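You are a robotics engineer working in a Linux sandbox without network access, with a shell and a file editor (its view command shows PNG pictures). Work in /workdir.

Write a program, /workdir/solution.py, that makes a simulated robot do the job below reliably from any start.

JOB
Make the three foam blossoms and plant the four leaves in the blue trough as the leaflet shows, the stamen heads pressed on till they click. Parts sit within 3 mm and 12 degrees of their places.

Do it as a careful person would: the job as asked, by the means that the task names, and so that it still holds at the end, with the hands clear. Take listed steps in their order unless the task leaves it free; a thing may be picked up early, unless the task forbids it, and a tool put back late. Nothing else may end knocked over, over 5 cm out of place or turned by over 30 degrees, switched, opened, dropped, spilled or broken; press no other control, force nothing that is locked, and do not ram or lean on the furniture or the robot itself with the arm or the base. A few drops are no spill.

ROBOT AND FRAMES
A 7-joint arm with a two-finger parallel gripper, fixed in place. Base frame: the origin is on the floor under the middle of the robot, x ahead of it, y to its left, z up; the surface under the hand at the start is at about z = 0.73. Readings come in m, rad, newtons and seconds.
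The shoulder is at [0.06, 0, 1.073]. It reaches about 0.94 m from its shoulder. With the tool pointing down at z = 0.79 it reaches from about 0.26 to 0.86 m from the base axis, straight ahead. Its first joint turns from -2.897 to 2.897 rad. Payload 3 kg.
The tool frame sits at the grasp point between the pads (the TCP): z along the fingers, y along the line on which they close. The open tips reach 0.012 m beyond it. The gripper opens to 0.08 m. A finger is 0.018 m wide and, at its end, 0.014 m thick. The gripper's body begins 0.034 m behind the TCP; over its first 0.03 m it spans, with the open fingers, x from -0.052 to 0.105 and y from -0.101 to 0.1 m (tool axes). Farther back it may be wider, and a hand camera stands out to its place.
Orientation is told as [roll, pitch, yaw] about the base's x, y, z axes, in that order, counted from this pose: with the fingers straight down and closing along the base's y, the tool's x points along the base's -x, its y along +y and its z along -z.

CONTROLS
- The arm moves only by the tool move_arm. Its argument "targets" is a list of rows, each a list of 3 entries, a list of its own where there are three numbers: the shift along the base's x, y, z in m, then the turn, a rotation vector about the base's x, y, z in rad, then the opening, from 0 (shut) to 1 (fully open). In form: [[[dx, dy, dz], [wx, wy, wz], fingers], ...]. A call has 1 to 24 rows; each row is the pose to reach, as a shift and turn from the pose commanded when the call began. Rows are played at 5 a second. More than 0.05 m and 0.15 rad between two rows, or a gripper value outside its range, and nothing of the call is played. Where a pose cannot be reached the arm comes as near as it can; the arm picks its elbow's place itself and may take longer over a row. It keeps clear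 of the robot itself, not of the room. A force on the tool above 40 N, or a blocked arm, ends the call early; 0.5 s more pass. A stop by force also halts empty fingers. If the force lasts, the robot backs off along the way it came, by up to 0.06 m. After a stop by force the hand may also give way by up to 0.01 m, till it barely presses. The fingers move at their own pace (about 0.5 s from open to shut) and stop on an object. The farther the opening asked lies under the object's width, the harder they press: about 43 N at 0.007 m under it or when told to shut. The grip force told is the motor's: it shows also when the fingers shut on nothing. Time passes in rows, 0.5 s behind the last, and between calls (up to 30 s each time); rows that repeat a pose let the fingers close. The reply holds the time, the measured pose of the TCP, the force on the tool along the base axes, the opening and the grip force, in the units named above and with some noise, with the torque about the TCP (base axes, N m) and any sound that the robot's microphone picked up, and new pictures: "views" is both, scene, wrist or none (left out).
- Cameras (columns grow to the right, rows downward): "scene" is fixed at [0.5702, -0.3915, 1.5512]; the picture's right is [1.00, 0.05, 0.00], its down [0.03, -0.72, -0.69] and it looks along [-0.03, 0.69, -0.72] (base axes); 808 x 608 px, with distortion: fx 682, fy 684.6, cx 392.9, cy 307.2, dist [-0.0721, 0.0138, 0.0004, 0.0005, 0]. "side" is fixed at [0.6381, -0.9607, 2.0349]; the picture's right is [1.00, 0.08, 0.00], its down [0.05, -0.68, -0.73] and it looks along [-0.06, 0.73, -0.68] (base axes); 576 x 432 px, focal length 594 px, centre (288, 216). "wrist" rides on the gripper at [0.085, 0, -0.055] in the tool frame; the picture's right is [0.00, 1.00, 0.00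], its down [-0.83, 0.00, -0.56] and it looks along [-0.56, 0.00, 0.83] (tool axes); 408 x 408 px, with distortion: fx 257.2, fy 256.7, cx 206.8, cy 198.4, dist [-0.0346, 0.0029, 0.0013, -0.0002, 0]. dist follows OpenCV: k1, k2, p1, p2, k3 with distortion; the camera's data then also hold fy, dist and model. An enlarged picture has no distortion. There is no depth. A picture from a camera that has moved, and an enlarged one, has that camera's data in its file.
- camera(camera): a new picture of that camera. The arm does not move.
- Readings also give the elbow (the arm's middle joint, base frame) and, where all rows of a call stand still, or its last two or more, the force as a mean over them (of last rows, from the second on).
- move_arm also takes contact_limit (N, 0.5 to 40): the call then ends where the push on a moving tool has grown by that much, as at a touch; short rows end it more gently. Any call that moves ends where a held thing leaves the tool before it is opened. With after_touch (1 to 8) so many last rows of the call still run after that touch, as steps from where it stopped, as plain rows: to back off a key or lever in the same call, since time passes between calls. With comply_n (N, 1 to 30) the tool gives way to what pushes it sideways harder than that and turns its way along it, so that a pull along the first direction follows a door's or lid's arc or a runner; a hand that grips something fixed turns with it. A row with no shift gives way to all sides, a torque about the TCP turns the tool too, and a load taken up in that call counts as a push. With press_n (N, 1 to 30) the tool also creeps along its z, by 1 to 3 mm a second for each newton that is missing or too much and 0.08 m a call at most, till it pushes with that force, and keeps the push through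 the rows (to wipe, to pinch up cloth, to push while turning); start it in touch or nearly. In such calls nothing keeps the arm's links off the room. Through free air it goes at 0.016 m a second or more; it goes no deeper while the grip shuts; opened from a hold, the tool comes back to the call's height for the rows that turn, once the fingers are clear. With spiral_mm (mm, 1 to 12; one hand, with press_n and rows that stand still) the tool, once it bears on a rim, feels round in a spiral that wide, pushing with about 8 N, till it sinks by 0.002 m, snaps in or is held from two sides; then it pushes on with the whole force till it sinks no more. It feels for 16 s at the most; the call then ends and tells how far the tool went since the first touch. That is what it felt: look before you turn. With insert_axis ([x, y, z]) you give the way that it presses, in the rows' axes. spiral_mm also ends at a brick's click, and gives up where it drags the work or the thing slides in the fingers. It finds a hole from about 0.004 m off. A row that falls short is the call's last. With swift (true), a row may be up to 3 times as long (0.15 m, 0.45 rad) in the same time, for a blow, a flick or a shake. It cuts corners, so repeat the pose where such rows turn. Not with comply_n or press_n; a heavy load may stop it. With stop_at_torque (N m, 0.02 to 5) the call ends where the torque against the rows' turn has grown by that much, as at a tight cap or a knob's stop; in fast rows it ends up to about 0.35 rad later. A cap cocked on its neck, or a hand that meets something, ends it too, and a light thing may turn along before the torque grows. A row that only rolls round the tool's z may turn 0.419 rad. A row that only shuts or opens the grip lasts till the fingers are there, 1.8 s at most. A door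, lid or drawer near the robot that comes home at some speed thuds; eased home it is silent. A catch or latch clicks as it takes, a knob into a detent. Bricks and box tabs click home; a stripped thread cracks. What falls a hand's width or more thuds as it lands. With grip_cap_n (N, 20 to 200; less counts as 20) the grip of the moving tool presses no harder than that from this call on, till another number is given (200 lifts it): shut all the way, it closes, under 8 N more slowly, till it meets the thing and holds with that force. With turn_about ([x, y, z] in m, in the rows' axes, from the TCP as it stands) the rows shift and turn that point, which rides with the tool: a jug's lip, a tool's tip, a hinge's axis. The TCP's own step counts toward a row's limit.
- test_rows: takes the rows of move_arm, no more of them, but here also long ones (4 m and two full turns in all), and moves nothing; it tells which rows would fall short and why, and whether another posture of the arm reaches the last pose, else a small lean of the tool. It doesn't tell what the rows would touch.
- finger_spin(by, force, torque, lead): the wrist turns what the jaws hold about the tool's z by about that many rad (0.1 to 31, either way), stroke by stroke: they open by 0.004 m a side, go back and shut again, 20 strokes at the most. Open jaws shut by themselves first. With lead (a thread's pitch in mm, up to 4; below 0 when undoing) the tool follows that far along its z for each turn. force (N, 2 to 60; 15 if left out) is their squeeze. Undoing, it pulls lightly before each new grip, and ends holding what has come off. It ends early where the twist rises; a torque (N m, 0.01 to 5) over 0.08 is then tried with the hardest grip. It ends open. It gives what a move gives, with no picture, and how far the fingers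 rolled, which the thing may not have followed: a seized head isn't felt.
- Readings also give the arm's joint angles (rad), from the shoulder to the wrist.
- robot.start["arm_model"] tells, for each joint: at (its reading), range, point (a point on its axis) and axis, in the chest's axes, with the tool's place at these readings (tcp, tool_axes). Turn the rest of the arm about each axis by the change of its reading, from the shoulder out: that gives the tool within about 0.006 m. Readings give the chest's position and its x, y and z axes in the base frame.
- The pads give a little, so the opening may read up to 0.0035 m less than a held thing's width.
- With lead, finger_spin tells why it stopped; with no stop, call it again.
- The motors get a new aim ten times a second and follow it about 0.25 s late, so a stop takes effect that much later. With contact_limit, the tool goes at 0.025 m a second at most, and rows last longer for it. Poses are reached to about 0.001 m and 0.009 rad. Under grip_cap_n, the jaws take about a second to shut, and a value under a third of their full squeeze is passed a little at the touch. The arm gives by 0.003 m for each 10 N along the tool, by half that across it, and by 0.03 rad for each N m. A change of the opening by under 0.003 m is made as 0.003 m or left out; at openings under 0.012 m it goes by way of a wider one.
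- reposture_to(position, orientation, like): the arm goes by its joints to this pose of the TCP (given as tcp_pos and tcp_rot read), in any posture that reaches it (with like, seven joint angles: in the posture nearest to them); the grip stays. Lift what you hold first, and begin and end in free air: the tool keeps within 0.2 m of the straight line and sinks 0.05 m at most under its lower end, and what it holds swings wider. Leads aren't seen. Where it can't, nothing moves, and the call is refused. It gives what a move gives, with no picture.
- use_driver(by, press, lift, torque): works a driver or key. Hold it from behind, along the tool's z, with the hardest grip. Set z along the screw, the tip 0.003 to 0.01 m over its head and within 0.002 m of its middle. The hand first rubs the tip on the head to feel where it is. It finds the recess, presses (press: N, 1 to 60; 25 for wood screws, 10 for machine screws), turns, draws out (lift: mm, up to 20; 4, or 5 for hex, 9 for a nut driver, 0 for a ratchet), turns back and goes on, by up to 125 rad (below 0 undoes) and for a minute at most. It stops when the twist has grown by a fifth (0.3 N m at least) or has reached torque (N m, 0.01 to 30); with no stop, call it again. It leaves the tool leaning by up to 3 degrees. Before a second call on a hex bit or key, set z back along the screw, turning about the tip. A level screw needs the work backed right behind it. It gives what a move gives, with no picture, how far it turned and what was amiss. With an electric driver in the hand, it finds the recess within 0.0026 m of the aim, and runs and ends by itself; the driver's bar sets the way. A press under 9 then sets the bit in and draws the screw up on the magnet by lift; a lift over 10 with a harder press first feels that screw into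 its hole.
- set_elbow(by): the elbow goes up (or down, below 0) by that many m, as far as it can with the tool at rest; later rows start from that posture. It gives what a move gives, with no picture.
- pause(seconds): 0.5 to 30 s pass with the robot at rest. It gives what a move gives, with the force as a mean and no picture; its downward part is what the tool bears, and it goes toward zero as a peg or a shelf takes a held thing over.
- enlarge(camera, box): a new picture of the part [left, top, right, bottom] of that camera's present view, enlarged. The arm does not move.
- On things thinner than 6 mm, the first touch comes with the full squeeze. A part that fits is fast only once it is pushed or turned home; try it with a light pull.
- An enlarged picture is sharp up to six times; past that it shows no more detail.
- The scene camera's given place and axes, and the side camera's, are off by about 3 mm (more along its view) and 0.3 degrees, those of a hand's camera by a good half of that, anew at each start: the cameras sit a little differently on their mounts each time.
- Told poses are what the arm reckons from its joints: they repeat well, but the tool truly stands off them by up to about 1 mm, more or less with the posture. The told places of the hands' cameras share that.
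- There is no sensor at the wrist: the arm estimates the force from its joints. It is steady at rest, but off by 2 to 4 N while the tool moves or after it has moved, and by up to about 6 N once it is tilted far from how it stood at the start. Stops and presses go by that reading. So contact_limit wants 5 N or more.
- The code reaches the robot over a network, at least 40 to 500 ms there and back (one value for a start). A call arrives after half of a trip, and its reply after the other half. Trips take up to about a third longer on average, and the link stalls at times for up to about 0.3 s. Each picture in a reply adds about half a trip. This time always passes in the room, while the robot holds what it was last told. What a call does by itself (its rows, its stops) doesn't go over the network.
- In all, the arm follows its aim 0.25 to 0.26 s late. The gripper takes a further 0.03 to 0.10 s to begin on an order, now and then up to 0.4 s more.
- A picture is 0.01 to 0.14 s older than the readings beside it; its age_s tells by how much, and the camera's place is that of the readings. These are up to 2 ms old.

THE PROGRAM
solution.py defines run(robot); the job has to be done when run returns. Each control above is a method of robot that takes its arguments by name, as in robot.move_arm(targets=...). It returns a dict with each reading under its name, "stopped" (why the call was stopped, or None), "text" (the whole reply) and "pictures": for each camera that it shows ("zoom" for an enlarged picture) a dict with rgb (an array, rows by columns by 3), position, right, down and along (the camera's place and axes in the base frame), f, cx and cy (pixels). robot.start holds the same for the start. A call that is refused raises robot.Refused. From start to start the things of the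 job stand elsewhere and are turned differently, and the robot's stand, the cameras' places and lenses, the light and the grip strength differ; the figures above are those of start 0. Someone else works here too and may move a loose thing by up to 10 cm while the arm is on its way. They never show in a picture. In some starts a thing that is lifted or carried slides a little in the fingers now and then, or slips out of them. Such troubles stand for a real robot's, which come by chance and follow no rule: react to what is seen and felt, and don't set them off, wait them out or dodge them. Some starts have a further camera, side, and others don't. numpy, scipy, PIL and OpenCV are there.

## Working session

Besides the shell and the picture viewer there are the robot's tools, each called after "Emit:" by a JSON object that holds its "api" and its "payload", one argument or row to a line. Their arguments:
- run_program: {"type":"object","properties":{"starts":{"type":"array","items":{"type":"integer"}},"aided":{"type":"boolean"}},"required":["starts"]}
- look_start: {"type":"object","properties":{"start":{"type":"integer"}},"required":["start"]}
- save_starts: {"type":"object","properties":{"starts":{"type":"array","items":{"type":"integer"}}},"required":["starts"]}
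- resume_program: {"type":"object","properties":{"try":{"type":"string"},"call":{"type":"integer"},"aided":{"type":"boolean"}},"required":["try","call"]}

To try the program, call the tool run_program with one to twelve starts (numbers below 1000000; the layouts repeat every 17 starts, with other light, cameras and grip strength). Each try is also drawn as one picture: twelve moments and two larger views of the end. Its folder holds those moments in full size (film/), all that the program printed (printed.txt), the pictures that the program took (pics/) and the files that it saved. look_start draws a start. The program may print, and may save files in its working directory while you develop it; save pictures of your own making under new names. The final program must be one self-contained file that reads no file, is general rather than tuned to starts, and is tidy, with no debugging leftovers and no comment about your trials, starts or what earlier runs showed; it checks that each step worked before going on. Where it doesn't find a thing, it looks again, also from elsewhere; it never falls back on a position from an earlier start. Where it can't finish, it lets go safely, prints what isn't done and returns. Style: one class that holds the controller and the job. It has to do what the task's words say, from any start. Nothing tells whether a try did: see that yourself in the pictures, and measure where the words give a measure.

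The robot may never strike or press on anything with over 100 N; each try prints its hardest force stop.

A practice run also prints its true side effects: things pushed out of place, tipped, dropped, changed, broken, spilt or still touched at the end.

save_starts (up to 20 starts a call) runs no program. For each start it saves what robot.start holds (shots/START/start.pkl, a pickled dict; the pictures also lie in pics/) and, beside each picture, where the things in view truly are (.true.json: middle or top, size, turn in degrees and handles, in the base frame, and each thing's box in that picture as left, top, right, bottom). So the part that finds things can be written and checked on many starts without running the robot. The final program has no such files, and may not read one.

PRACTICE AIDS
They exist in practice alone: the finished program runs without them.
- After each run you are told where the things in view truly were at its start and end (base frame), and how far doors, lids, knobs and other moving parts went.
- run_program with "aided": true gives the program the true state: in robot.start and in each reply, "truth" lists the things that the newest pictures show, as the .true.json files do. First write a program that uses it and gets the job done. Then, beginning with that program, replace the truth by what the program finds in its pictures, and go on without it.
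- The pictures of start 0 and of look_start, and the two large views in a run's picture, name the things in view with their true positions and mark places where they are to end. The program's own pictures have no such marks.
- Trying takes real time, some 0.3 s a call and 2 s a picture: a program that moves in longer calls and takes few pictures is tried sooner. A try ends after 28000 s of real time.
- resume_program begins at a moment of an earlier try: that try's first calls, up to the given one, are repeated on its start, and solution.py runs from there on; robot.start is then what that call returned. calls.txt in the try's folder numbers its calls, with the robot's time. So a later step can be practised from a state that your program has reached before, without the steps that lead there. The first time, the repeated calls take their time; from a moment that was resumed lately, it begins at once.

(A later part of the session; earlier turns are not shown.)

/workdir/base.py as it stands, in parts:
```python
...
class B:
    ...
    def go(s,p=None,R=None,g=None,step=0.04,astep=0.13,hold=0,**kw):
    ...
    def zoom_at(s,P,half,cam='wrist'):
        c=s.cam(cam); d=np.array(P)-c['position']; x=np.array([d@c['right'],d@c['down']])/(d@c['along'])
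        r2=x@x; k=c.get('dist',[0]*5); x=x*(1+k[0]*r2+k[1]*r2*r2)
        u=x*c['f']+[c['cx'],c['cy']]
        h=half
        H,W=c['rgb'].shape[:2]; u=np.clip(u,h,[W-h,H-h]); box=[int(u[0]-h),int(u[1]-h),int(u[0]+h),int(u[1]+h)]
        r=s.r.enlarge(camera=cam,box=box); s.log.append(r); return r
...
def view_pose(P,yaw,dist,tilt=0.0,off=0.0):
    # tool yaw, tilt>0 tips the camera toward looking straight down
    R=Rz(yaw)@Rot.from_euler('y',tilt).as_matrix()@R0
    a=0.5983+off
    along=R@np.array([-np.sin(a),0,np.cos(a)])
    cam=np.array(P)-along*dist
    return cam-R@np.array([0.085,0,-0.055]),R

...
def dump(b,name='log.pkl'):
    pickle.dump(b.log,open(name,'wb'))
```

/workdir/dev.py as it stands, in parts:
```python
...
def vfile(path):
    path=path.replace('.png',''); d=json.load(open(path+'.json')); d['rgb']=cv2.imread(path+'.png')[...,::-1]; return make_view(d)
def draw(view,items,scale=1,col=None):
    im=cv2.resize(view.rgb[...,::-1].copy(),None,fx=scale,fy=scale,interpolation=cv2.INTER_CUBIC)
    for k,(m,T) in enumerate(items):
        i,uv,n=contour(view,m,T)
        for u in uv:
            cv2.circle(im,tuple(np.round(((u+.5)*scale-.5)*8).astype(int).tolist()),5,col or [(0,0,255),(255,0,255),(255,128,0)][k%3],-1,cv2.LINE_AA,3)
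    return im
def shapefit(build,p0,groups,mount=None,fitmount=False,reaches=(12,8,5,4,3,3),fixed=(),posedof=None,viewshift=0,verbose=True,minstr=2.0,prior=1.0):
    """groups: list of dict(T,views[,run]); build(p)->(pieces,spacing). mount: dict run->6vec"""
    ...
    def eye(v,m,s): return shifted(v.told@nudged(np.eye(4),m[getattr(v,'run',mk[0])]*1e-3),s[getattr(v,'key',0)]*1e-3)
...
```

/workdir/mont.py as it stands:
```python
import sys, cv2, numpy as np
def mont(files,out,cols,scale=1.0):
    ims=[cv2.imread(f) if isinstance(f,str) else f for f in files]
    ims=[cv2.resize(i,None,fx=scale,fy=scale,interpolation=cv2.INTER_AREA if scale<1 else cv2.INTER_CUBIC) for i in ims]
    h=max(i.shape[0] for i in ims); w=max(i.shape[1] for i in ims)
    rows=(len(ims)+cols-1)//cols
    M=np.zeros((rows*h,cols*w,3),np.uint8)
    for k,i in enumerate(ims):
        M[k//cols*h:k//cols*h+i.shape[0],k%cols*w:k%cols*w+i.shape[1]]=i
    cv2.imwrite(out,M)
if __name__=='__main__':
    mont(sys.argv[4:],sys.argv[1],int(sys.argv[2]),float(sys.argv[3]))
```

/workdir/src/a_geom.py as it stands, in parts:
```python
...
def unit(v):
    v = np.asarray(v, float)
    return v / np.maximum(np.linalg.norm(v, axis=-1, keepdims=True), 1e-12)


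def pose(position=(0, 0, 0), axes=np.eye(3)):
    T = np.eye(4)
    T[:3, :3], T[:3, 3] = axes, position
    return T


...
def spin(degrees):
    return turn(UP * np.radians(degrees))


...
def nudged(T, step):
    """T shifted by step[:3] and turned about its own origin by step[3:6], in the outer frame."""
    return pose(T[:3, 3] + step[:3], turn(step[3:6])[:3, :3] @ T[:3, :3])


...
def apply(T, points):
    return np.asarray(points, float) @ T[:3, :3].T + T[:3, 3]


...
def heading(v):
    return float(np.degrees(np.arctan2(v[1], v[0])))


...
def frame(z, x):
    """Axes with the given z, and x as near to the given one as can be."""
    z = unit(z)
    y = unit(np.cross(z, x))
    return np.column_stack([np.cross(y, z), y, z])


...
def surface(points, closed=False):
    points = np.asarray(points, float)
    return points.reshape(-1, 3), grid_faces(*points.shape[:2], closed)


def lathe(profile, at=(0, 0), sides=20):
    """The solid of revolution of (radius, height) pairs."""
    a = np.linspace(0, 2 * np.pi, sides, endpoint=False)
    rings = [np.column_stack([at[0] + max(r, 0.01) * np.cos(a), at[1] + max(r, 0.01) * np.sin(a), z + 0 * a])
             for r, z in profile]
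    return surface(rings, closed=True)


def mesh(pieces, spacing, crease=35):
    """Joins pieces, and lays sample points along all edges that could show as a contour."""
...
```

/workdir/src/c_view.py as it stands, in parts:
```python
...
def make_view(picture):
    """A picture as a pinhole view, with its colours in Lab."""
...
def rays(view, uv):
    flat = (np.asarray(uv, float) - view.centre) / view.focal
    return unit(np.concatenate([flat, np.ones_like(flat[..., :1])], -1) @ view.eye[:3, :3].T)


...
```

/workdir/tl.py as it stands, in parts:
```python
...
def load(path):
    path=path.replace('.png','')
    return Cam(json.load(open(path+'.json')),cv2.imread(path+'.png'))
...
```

View /workdir/v/a.png

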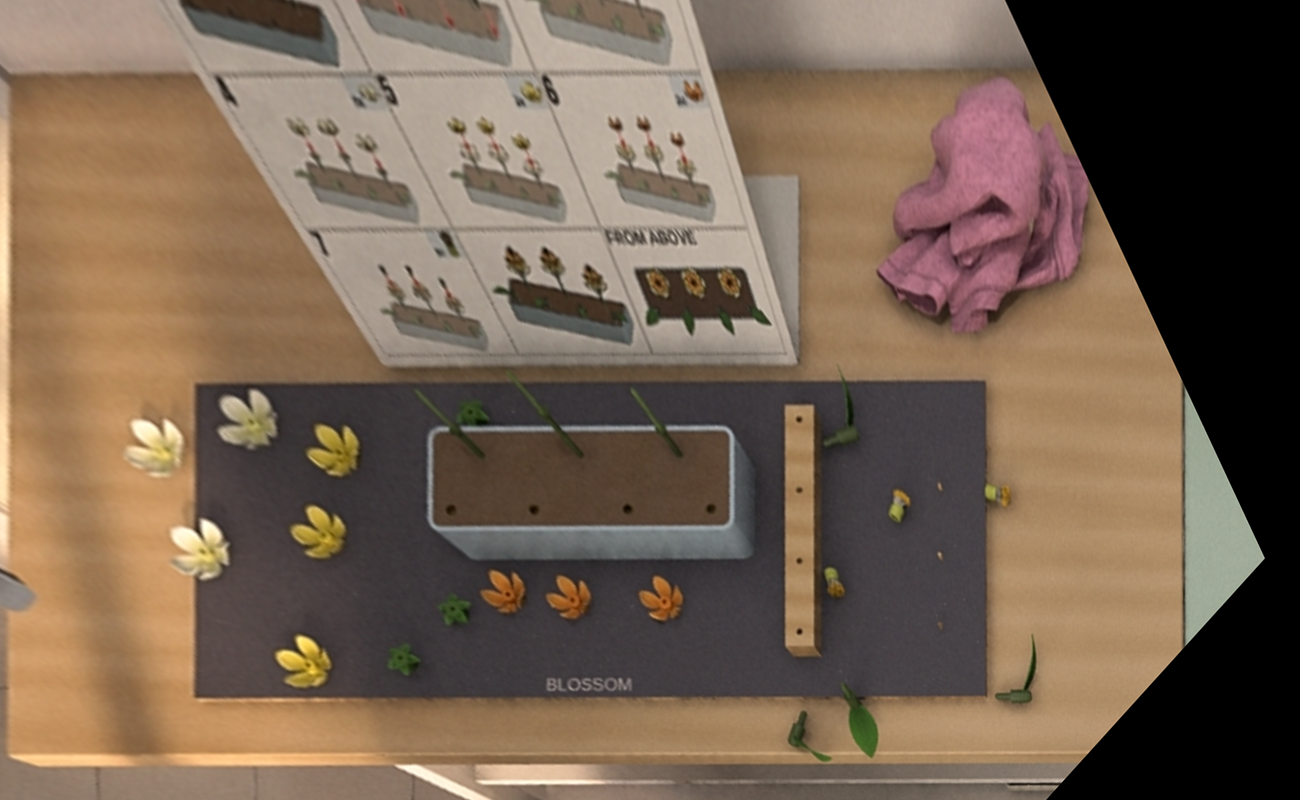

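```bash
cd /workdir
cat > t1.py <<'EOF'
def run(robot):
    b=B(robot)
    def shots(name,P,h,vs):
        b.go([b.p[0],b.p[1],0.95])
        for yaw,tilt,dist,off in vs:
            p,R=view_pose(P,yaw,dist,tilt,off); b.go([p[0],p[1],max(p[2],b.p[2])],R); b.go(p,R,hold=1)
            r=b.zoom_at(P,int(max(34,h/dist*257*1.1))); r['tag']=name
    V=lambda y:((y,0.4,0.17,0.1),(y,-0.25,0.15,0.1),(y+1.3,0,0.15,0.15),(y-1.3,0,0.15,0.15),(y+0.5,0.2,0.16,0.1),(y-0.6,-0.2,0.15,0.1))
    shots('large',(0.295,0.694,0.742),.033,V(1.1))
    shots('medium',(0.287,0.539,0.743),.029,V(1.1))
    shots('calyx',(0.358,0.471,0.742),.02,V(0.9))
    shots('small',(0.585,0.33,0.744),.024,V(0.9)[:2]+V(0.9)[4:])
    shots('head',(0.822,0.218,0.742),.02,V(0.3)[1:]+((1.0,0,0.15,0.1),))
    shots('leaf',(0.783,0.033,0.745),.04,V(0)[1:])
    dump(b)
EOF
cat base.py t1.py > solution.py
```

```text
(no output)
```

Emit:
{"api": "run_program", "payload": {
  "starts": [0]
}}

```text
start 0: the program ran to its end; ended at 170 s after 105 calls; force stops 0; side effects: none; picture: runs/009_start0/film.png
truly, at the start (base frame, m): calyx middle [0.358, 0.471, 0.742], turned -120.0 degrees; large petal layer middle [0.419, 0.75, 0.742], turned -120.0 degrees; medium petal layer middle [0.287, 0.539, 0.743], turned 120.0 degrees; small petal layer middle [0.478, 0.445, 0.744], turned -141.0 degrees; calyx middle [0.43, 0.472, 0.742], turned 124.0 degrees; large petal layer middle [0.295, 0.694, 0.742], turned 26.0 degrees; medium petal layer middle [0.392, 0.619, 0.743], turned -11.0 degrees; small petal layer middle [0.52, 0.397, 0.744], turned 140.0 degrees; calyx middle [0.583, 0.597, 0.742], turned 15.0 degrees; large petal layer middle [0.332, 0.806, 0.736], turned -136.0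 degrees; medium petal layer middle [0.459, 0.667, 0.743], turned -138.0 degrees; small petal layer middle [0.585, 0.33, 0.744], turned 55.0 degrees; leaf pick middle [0.596, 0.127, 0.744], turned -65.0 degrees; leaf pick middle [0.783, 0.033, 0.745], turned 45.0 degrees; leaf pick middle [0.636, 0.105, 0.749], turned -119.0 degrees; leaf pick middle [0.838, 0.341, 0.751], turned 64.0 degrees
truly, at the end (base frame, m): calyx middle [0.358, 0.471, 0.742], turned -120.0 degrees; large petal layer middle [0.419, 0.75, 0.742], turned -120.0 degrees; medium petal layer middle [0.287, 0.539, 0.743], turned 120.0 degrees; small petal layer middle [0.478, 0.445, 0.744], turned -141.0 degrees; calyx middle [0.43, 0.472, 0.742], turned 124.0 degrees; large petal layer middle [0.295, 0.694, 0.742], turned 26.0 degrees; medium petal layer middle [0.392, 0.619, 0.743], turned -11.0 degrees; small petal layer middle [0.52, 0.397, 0.744], turned 140.0 degrees; calyx middle [0.583, 0.597, 0.742], turned 15.0 degrees; large petal layer middle [0.332, 0.806, 0.736], turned -136.0 degrees; medium petal layer middle [0.459, 0.667, 0.743], turned -138.0 degrees; small petal layer middle [0.585, 0.33, 0.744], turned 55.0 degrees; leaf pick middle [0.596, 0.127, 0.744], turned -65.0 degrees; leaf pick middle [0.783, 0.033, 0.745], turned 45.0 degrees; leaf pick middle [0.636, 0.105, 0.749], turned -119.0 degrees; leaf pick middle [0.838, 0.341, 0.751], turned 64.0 degrees
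short 0.0214
short 0.0991
short 0.0134
short 0.0133
```

```bash
cd /workdir; cat > fit3.py <<'EOF'
from dev import *
L=pickle.load(open('runs/009_start0/log.pkl','rb'))
m={0:np.array([-1.3,.7,.7,-1.3,-3.4,-.6])}
VV={}
for k,r in enumerate(L):
    v=make_view(r['pictures']['zoom']); v.key=k; v.eye=v.told@nudged(np.eye(4),m[0]*1e-3); VV.setdefault(r['tag'],[]).append(v)
TS=np.array([0,.15,.3,.5,.7,.85,.95,1])
def blade(p,deg):
    t=np.linspace(0,1,41); a=np.radians(p['a0']+p['a1']*t+p['a2']*t*t)
    tm=(a[1:]+a[:-1])/2
    r=p['r0']+np.r_[0,np.cumsum(np.cos(tm))]*p['L']/40; z=p['z0']+np.r_[0,np.cumsum(np.sin(tm))]*p['L']/40
    r,z,a=[np.interp(TS,t,x) for x in(r,z,a)]
    w=np.array([p['w%d'%i] for i in range(8)]); s=np.array([-1,-.5,0,.5,1,1,.5,0,-.5,-1]); side=np.array([1]*5+[-1]*5)
    lift=p['cup']/100*(w[:,None]*s)**2+p['cup1']/10*w[:,None]*s**2+side*p['th']/2
    P=np.dstack([r[:,None]-np.sin(a)[:,None]*lift,w[:,None]*s,z[:,None]+np.cos(a)[:,None]*lift])
    return surface(apply(spin(deg),P),True)
def layer(p):
    return [lathe([(p['hr'],0),(p['hr'],p['hh']-p['ch']),(p['hr']-p['ch'],p['hh']),(p['ho'],p['hh'])],sides=20),lathe([(p['hr'],0),(p['ho'],0)])]+[blade(p,72*i) for i in range(5)],1.5
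def W(*w): return {'w%d'%i:x for i,x in enumerate(w)}
P0={'small':dict(hr=5.6,hh=6.5,ch=.3,ho=2,r0=4.5,z0=1.5,L=21,a0=20,a1=45,a2=0,cup=2,cup1=0,th=.8,**W(2,3.5,5,6.5,6.7,5.3,3,.5)),
'medium':dict(hr=5.6,hh=6.5,ch=.3,ho=2,r0=4.5,z0=1.5,L=24.5,a0=10,a1=42,a2=0,cup=2,cup1=0,th=.8,**W(2.5,4.5,6.3,8,8.2,6.5,4,.5)),
'large':dict(hr=5.6,hh=6.5,ch=.3,ho=2,r0=4.5,z0=1.5,L=28,a0=5,a1=38,a2=0,cup=2,cup1=0,th=.8,**W(2.5,5,7,9.3,9.5,7.5,4.5,.5)),
'calyx':dict(hr=7,hh=12,ch=.4,ho=2,r0=6,z0=10.5,L=11.5,a0=-5,a1=-15,a2=0,cup=0,cup1=0,th=.7,**W(3.5,4.3,4.5,4,2.8,1.5,.6,.1))}
T0={'small':pose([.585,.33,.736])@spin(55),'medium':pose([.287,.539,.736])@spin(120),'large':pose([.295,.694,.736])@spin(26),'calyx':pose([.358,.471,.736])@spin(-120)}
if __name__=='__main__':
    mont([draw(v,[(mesh(*layer(P0[k])),T0[k])]) for k in P0 for v in VV[k][:4]],'v/a.png',4,0.85)
    mont([v.rgb[...,::-1] for k in('head','leaf') for v in VV[k]],'v/b.png',6,0.65)
EOF
python3 fit3.py
```

```text
(no output)
```

View /workdir/v/a.png

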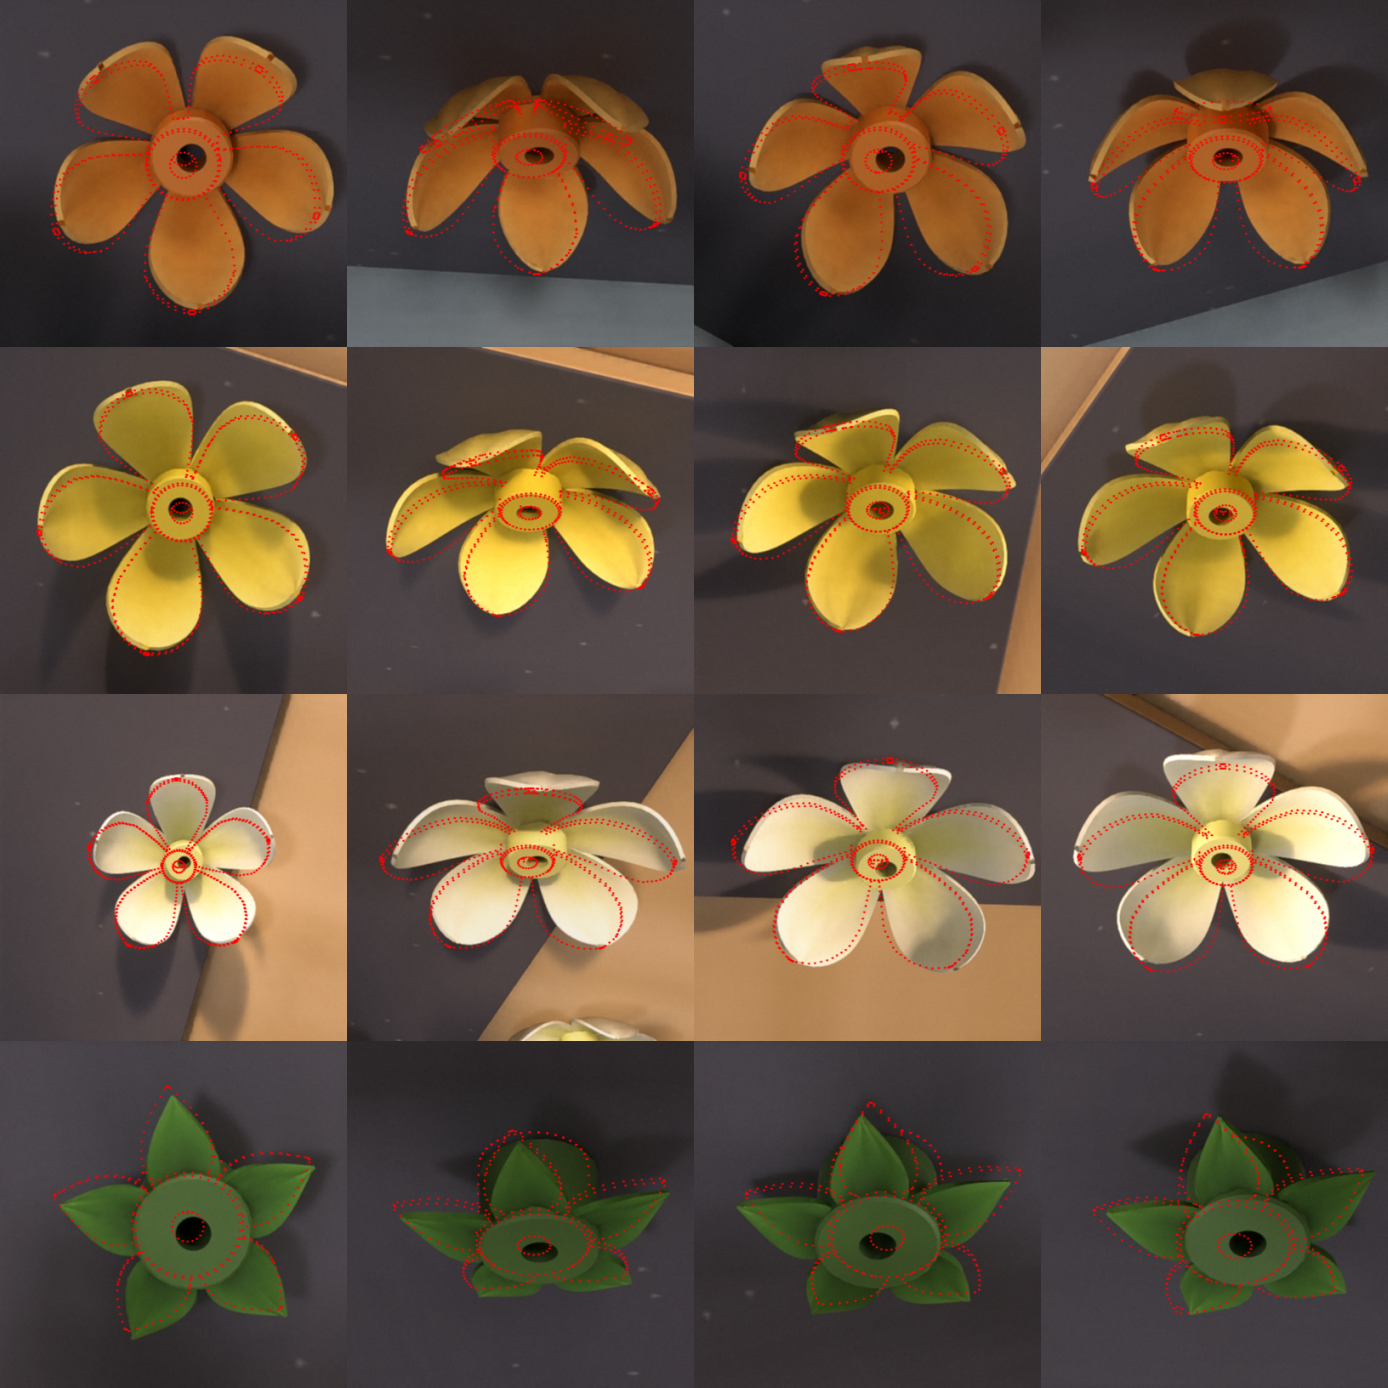

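View /workdir/v/b.png

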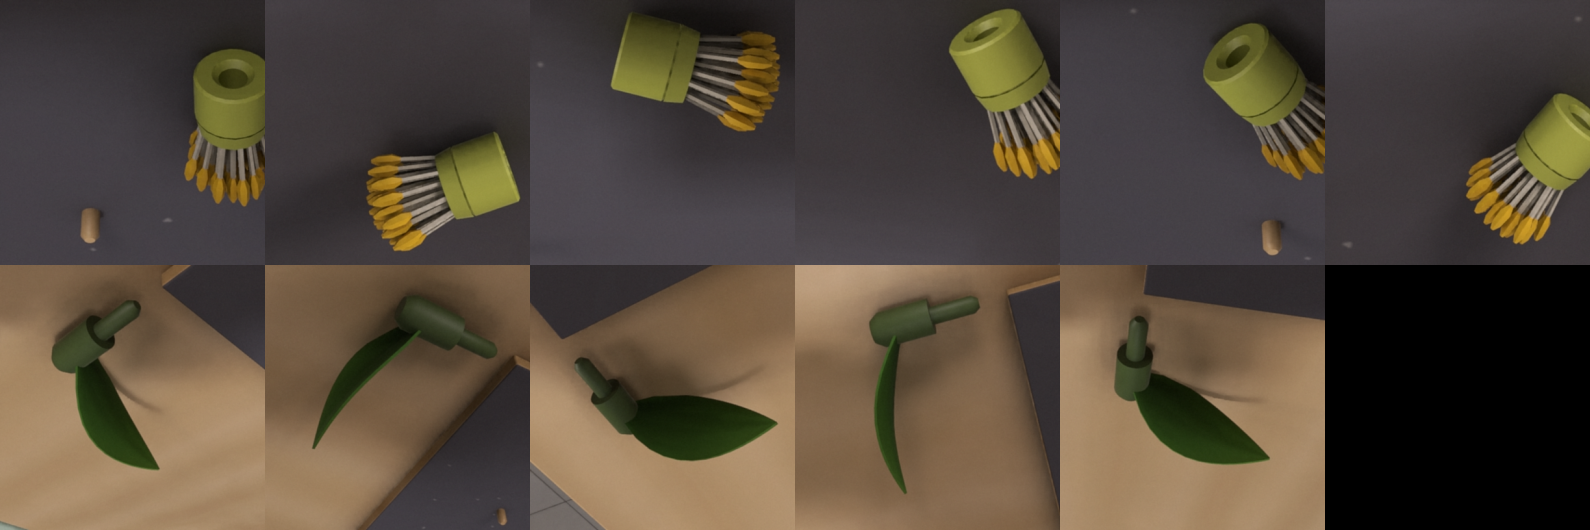

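```bash
cd /workdir; cat > fit4.py <<'EOF'
from fit3 import *
def trian(obs):
    A=np.zeros((3,3));b=np.zeros(3)
    for v,u in obs:
        d=rays(v,u);M=np.eye(3)-np.outer(d,d);A+=M;b+=M@v.eye[:3,3]
    return np.linalg.solve(A,b)
def leaf(p):
    return [lathe([(0,-p['pl']),(p['tr'],-p['pl']),(p['pr'],-p['pl']+p['pc']),(p['pr'],0),(p['br'],0),(p['br'],p['bh']-p['bc']),(p['bt'],p['bh']),(0,p['bh'])],sides=16),blade(p,0)],1.5
def head(p):
    return [lathe([(p['ho'],0),(p['br']-.5,0),(p['br'],.5),(p['br'],p['bh']),(p['r1'],p['bh']),(p['r2'],p['h2']),(p['r3'],p['h3']),(0,p['h4'])],sides=20)],1.5
P0['leaf']=dict(pl=18,tr=1.5,pr=3,pc=2,br=6,bh=23,bc=2.5,bt=4,r0=4,z0=16,L=53,a0=25,a1=-40,a2=0,cup=-1,cup1=0,th=.9,**W(2.5,8.5,12.3,13.3,10,5.5,2,.2))
P0['head']=dict(ho=3,br=6.3,bh=12,r1=5.3,r2=8,h2=22,r3=5,h3=24.5,h4=25.5)
if __name__=='__main__':
    s=1/.65; l=VV['leaf']; h=VV['head']
    tip=trian([(l[1],np.array([495-265,354-265])*s),(l[3],np.array([978-795,302-265])*s),(l[0],np.array([137,303-265])*s)])
    top=trian([(l[1],np.array([400-265,308-265])*s),(l[3],np.array([871-795,331-265])*s)])
    lt=trian([(l[1],np.array([314-265,448-265])*s),(l[3],np.array([905-795,492-265])*s),(l[0],np.array([158,468-265])*s)])
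    print(np.linalg.norm(top-tip))
    T0['leaf']=pose(tip+unit(top-tip)*.018,frame(top-tip,lt-tip))
    b0=trian([(h[0],np.array([232,72])*s),(h[3],np.array([985-795,29])*s),(h[4],np.array([1233-1060,54])*s)])
    b1=trian([(h[1],np.array([370-265,207])*s),(h[2],np.array([778-530,86])*s)])
    T0['head']=pose(b0,frame(b1-b0,UP)); print(b0,b1,np.linalg.norm(b1-b0))
    out={};ims=[]
    for k in P0:
        g=dict(T=T0[k],views=VV[k]); bf={'leaf':leaf,'head':head}.get(k,layer); p=P0[k]
        dof=[0,1,5] if k not in('leaf','head') else None
        shapefit(bf,p,[g],mount=m,reaches=(25,15,10),fixed=list(p),posedof=dof,verbose=False)
        fx=['ch','th','cup1','a2','w0','w7']
        p,_,vs,M=shapefit(bf,p,[g],mount=m,reaches=(16,12,8,6),fixed=fx,posedof=dof,verbose=False,prior=4)
        p,_,vs,M=shapefit(bf,p,[g],mount=m,reaches=(5,4,3,3),fixed=['ch','w0'],posedof=dof,viewshift=0.1,verbose=False,prior=2)
        print(k,g['T'][:3,3],heading(g['T'][:3,0]),g['T'][2,:3],(M.vertices.max(0)-M.vertices.min(0))/MM); pr(p); out[k]=(p,g['T'])
        ims+=[draw(v,[(M,g['T'])]) for v in VV[k][1:4]]
    pickle.dump(out,open('shapes.pkl','wb'))
    mont(ims[:12],'v/a.png',4,1); mont(ims[12:],'v/b.png',3,1)
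EOF
python3 fit4.py
```

```text
0.03657115749089917
[0.8052 0.2268 0.7421] [0.8284 0.2352 0.7443] 0.024742388780257658
small [0.5831 0.3298 0.736 ] 54.599683584011146 [0. 0. 1.] [39.2226 40.2855 16.114 ]
{'hr': 6.24, 'hh': 7.18, 'ch': 0.3, 'ho': 2.18, 'r0': 3.27, 'z0': 0.01, 'L': 23.36, 'a0': 20.1, 'a1': 43.48, 'a2': 1.6, 'cup': -2.38, 'cup1': -0.24, 'th': 0.95, 'w0': 2.0, 'w1': 3.97, 'w2': 5.51, 'w3': 7.29, 'w4': 6.9, 'w5': 5.05, 'w6': 2.91, 'w7': 0.45}
medium [0.2869 0.5382 0.736 ] 119.86723893909694 [0. 0. 1.] [47.9671 49.2453 14.6845]
{'hr': 6.19, 'hh': 7.16, 'ch': 0.3, 'ho': 2.17, 'r0': 3.61, 'z0': 1.15, 'L': 25.35, 'a0': 12.99, 'a1': 36.29, 'a2': 3.19, 'cup': -1.65, 'cup1': -0.82, 'th': 0.96, 'w0': 2.5, 'w1': 5.04, 'w2': 6.73, 'w3': 8.65, 'w4': 8.81, 'w5': 6.7, 'w6': 3.82, 'w7': 0.57}
large [0.2927 0.6936 0.736 ] 25.661105161106793 [0. 0. 1.] [56.5196 58.0858 13.2803]
{'hr': 6.16, 'hh': 7.24, 'ch': 0.3, 'ho': 2.15, 'r0': 5.11, 'z0': 2.24, 'L': 26.73, 'a0': 6.25, 'a1': 33.42, 'a2': 3.14, 'cup': -0.74, 'cup1': -1.01, 'th': 0.96, 'w0': 2.5, 'w1': 6.43, 'w2': 8.21, 'w3': 10.09, 'w4': 10.57, 'w5': 8.56, 'w6': 5.04, 'w7': 0.69}
calyx [0.3583 0.4725 0.736 ] -119.73833186750278 [0. 0. 1.] [31.1922 32.7957 11.7698]
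{'hr': 7.56, 'hh': 11.77, 'ch': 0.4, 'ho': 2.21, 'r0': 5.36, 'z0': 9.72, 'L': 11.92, 'a0': 4.57, 'a1': -21.65, 'a2': -3.29, 'cup': 5.31, 'cup1': -0.67, 'th': 0.73, 'w0': 3.5, 'w1': 4.49, 'w2': 4.63, 'w3': 3.92, 'w4': 2.63, 'w5': 1.42, 'w6': 0.62, 'w7': 0.08}
leaf [0.7624 0.0206 0.7361] 45.02537008772385 [ 0.3537  0.9353 -0.0088] [60.8316 27.4872 41.7127]
{'pl': 16.01, 'tr': 1.54, 'pr': 3.0, 'pc': 2.05, 'br': 5.99, 'bh': 19.97, 'bc': 2.8, 'bt': 4.1, 'r0': 1.14, 'z0': 9.16, 'L': 56.75, 'a0': 34.38, 'a1': -38.22, 'a2': 0.98, 'cup': 0.2, 'cup1': 2.05, 'th': 0.03, 'w0': 2.5, 'w1': 9.13, 'w2': 12.78, 'w3': 13.74, 'w4': 10.35, 'w5': 5.97, 'w6': 2.48, 'w7': 0.48}
head [0.8053 0.2267 0.7421] -131.07814202531515 [ 0.9903 -0.0657  0.1227] [15.0536 15.0536 24.7371]
{'ho': 3.28, 'br': 6.07, 'bh': 10.83, 'r1': 4.86, 'r2': 7.53, 'h2': 22.14, 'r3': 3.57, 'h3': 23.97, 'h4': 24.74}
```

View /workdir/v/a.png

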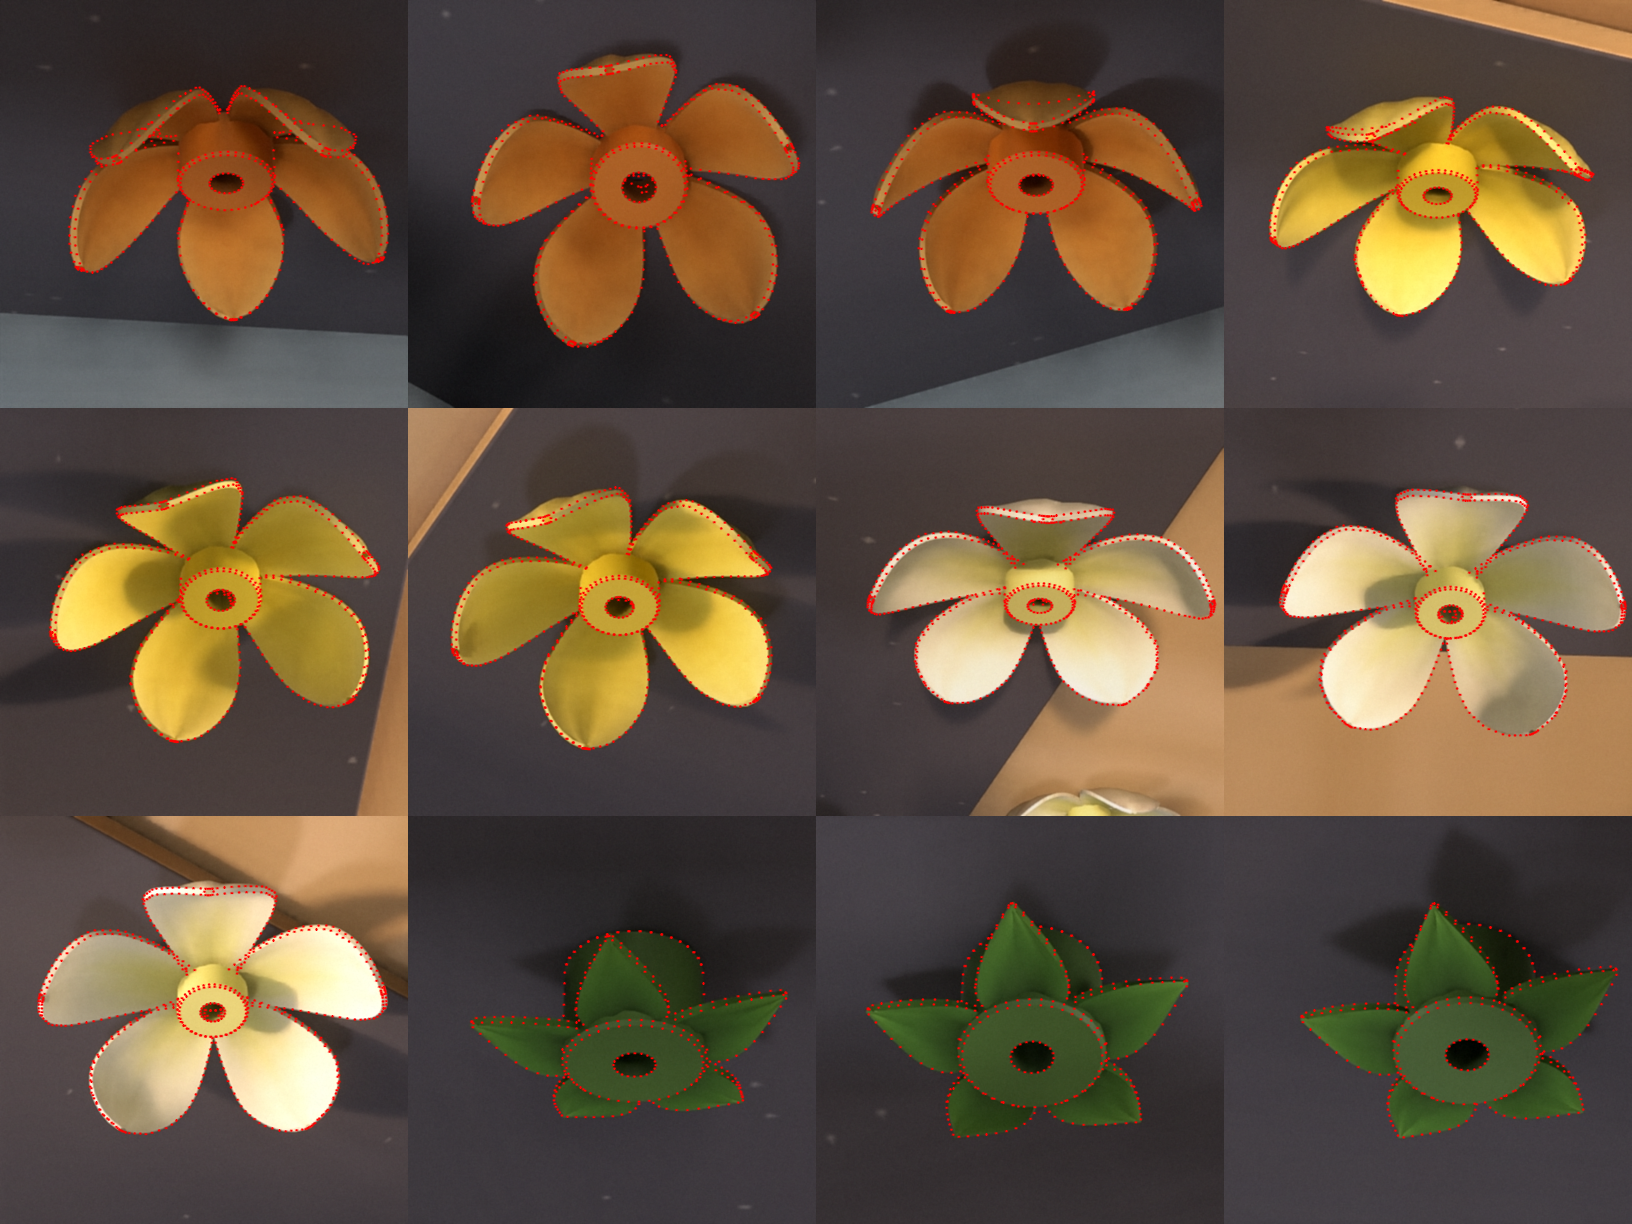

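View /workdir/v/b.png

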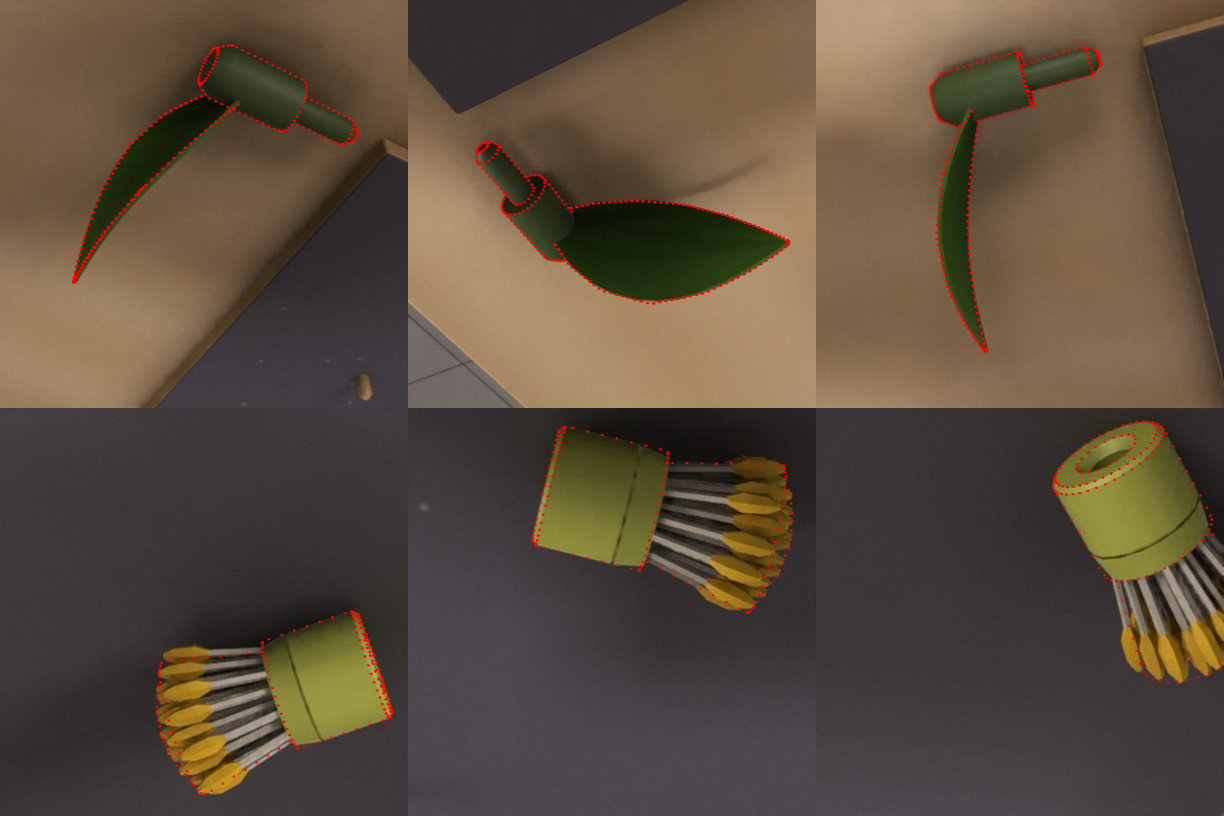

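```bash
cd /workdir; cat > fit5.py <<'EOF'
from fit4 import *
import glob
out=pickle.load(open('shapes.pkl','rb')); ims=[]
f4=sorted(glob.glob('runs/004_start0/pics/*zoom.png'))[19:]; f5=sorted(glob.glob('runs/005_start0/pics/*zoom.png'))[6:18]
def ld(fs,k0):
    o=[]
    for i,f in enumerate(fs):
        v=vfile(f); v.key=k0+i; v.eye=v.told@nudged(np.eye(4),m[0]*1e-3); o.append(v)
    return o
extra={'small':[dict(T=pose([.5215,.3958,.736])@spin(140),views=ld(f4[0:4],100))],'calyx':[dict(T=out['calyx'][1],views=ld(f4[4:8],110))],'medium':[dict(T=pose([.39,.6194,.736])@spin(-11),views=ld(f4[8:12],120))]}
lv=ld(f5[0:4],130)
tip=trian([(lv[0],[345,238]),(lv[3],[1508-1224,67])]); top=trian([(lv[0],[280,92]),(lv[3],[1338-1224,105])]); lt=trian([(lv[0],[48,174]),(lv[3],[1392-1224,336])])
extra['leaf']=[dict(T=pose(tip+unit(top-tip)*.016,frame(top-tip,lt-tip)),views=lv)]
lv=ld(f5[4:8],140)
tip=trian([(lv[1],[742-408,708-408]),(lv[2],[993-816,750-408]),(lv[3],[1533-1224,574-408])]); lt=trian([(lv[1],[496-408,508-408]),(lv[2],[1086-816,449-408])]); bs=trian([(lv[1],[725-408,648-408]),(lv[2],[999-816,684-408])])
extra['leaf'].append(dict(T=pose(tip+unit(bs-tip)*.016,frame(bs-tip,lt-tip)),views=lv))
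for k in ('small','medium','large','calyx','leaf'):
    p,T=out[k]; bf={'leaf':leaf}.get(k,layer); gs=[dict(T=T,views=VV[k])]+extra.get(k,[]); dof=[0,1,5] if k!='leaf' else None
    shapefit(bf,p,gs,mount=m,reaches=(25,15,10,6,4),fixed=list(p),posedof=dof,verbose=False)
    if k in('small','medium','large'):
        p.update(cup1=1.5,cup=0,a2=0,th=0.95); d=2.2; p['r0']+=0.4; p['a0']-=7; p['a1']+=14; p['L']+=0.5; p['z0']+=0.0
        p,_,vs,M=shapefit(bf,p,gs,mount=m,reaches=(12,10,8,6),fixed=['ch','th','cup1','cup','w0','w7','hr','hh','ho'],posedof=dof,verbose=False,prior=2)
    if k=='leaf': p.update(th=0.8)
    p.update(cup=0)
    p,_,vs,M=shapefit(bf,p,gs,mount=m,reaches=(8,6,5,4,3,3),fixed=['ch','w0','cup']+['th']*(k=='leaf'),posedof=dof,viewshift=0.1,verbose=False,prior=1)
    print(k,(M.vertices.max(0)-M.vertices.min(0))/MM,M.vertices.min(0)/MM); pr(p); out[k]=(p,gs[0]['T'])
    if k=='leaf': print([g['T'][2] for g in gs])
    ims+=[draw(v,[(M,g['T'])]) for g in gs for v in g['views'][1:(3 if len(gs)==1 else 2)]]
pickle.dump(out,open('shapes2.pkl','wb'))
mont(ims,'v/a.png',4,1)
EOF
python3 fit5.py
```

```text
small [39.2712 40.1895 15.1777] [-18.713  -20.0947   0.    ]
{'hr': 6.23, 'hh': 7.18, 'ch': 0.3, 'ho': 2.17, 'r0': 3.57, 'z0': 1.09, 'L': 24.47, 'a0': -6.59, 'a1': 90.5, 'a2': 5.54, 'cup': 0.0, 'cup1': 1.23, 'th': 0.94, 'w0': 2.0, 'w1': 4.26, 'w2': 5.8, 'w3': 7.31, 'w4': 6.91, 'w5': 5.11, 'w6': 3.15, 'w7': 0.44}
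medium [48.0241 49.1651 14.2576] [-22.9191 -24.5826   0.    ]
{'hr': 6.2, 'hh': 7.19, 'ch': 0.3, 'ho': 2.17, 'r0': 3.94, 'z0': 0.95, 'L': 27.11, 'a0': 1.77, 'a1': 17.54, 'a2': 67.83, 'cup': 0.0, 'cup1': 1.05, 'th': 0.96, 'w0': 2.5, 'w1': 5.27, 'w2': 6.97, 'w3': 8.75, 'w4': 8.77, 'w5': 6.71, 'w6': 4.09, 'w7': 0.56}
large [56.5623 58.1816 12.6598] [-27.0458 -29.0908   0.    ]
{'hr': 6.16, 'hh': 7.25, 'ch': 0.3, 'ho': 2.15, 'r0': 4.38, 'z0': 2.93, 'L': 27.79, 'a0': -1.69, 'a1': 35.57, 'a2': 15.54, 'cup': 0.0, 'cup1': -1.07, 'th': -0.0, 'w0': 2.5, 'w1': 6.05, 'w2': 8.24, 'w3': 10.22, 'w4': 10.85, 'w5': 8.77, 'w6': 5.21, 'w7': 1.12}
calyx [30.786  32.3703 11.7722] [-13.8015 -16.1851   0.    ]
{'hr': 7.56, 'hh': 11.77, 'ch': 0.4, 'ho': 2.21, 'r0': 5.31, 'z0': 9.05, 'L': 11.7, 'a0': 4.28, 'a1': -21.23, 'a2': 11.28, 'cup': 0.0, 'cup1': 3.93, 'th': 0.0, 'w0': 3.5, 'w1': 4.54, 'w2': 4.7, 'w3': 3.97, 'w4': 2.66, 'w5': 1.46, 'w6': 0.68, 'w7': 0.1}
leaf [60.7818 27.138  41.8223] [ -5.9993 -13.569  -15.9662]
{'pl': 15.97, 'tr': 1.58, 'pr': 2.98, 'pc': 2.03, 'br': 6.0, 'bh': 20.02, 'bc': 3.04, 'bt': 3.97, 'r0': 1.07, 'z0': 9.54, 'L': 56.77, 'a0': 35.02, 'a1': -38.1, 'a2': -2.77, 'cup': 0.0, 'cup1': 1.64, 'th': 0.8, 'w0': 2.5, 'w1': 9.13, 'w2': 12.85, 'w3': 13.57, 'w4': 10.25, 'w5': 5.89, 'w6': 2.28, 'w7': 0.3}
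[array([0.3533, 0.9355, 0.0002, 0.7361]), array([0.3388, 0.9408, 0.0011, 0.736 ]), array([ 0.1389, -0.0038, -0.9903,  0.7504])]
```

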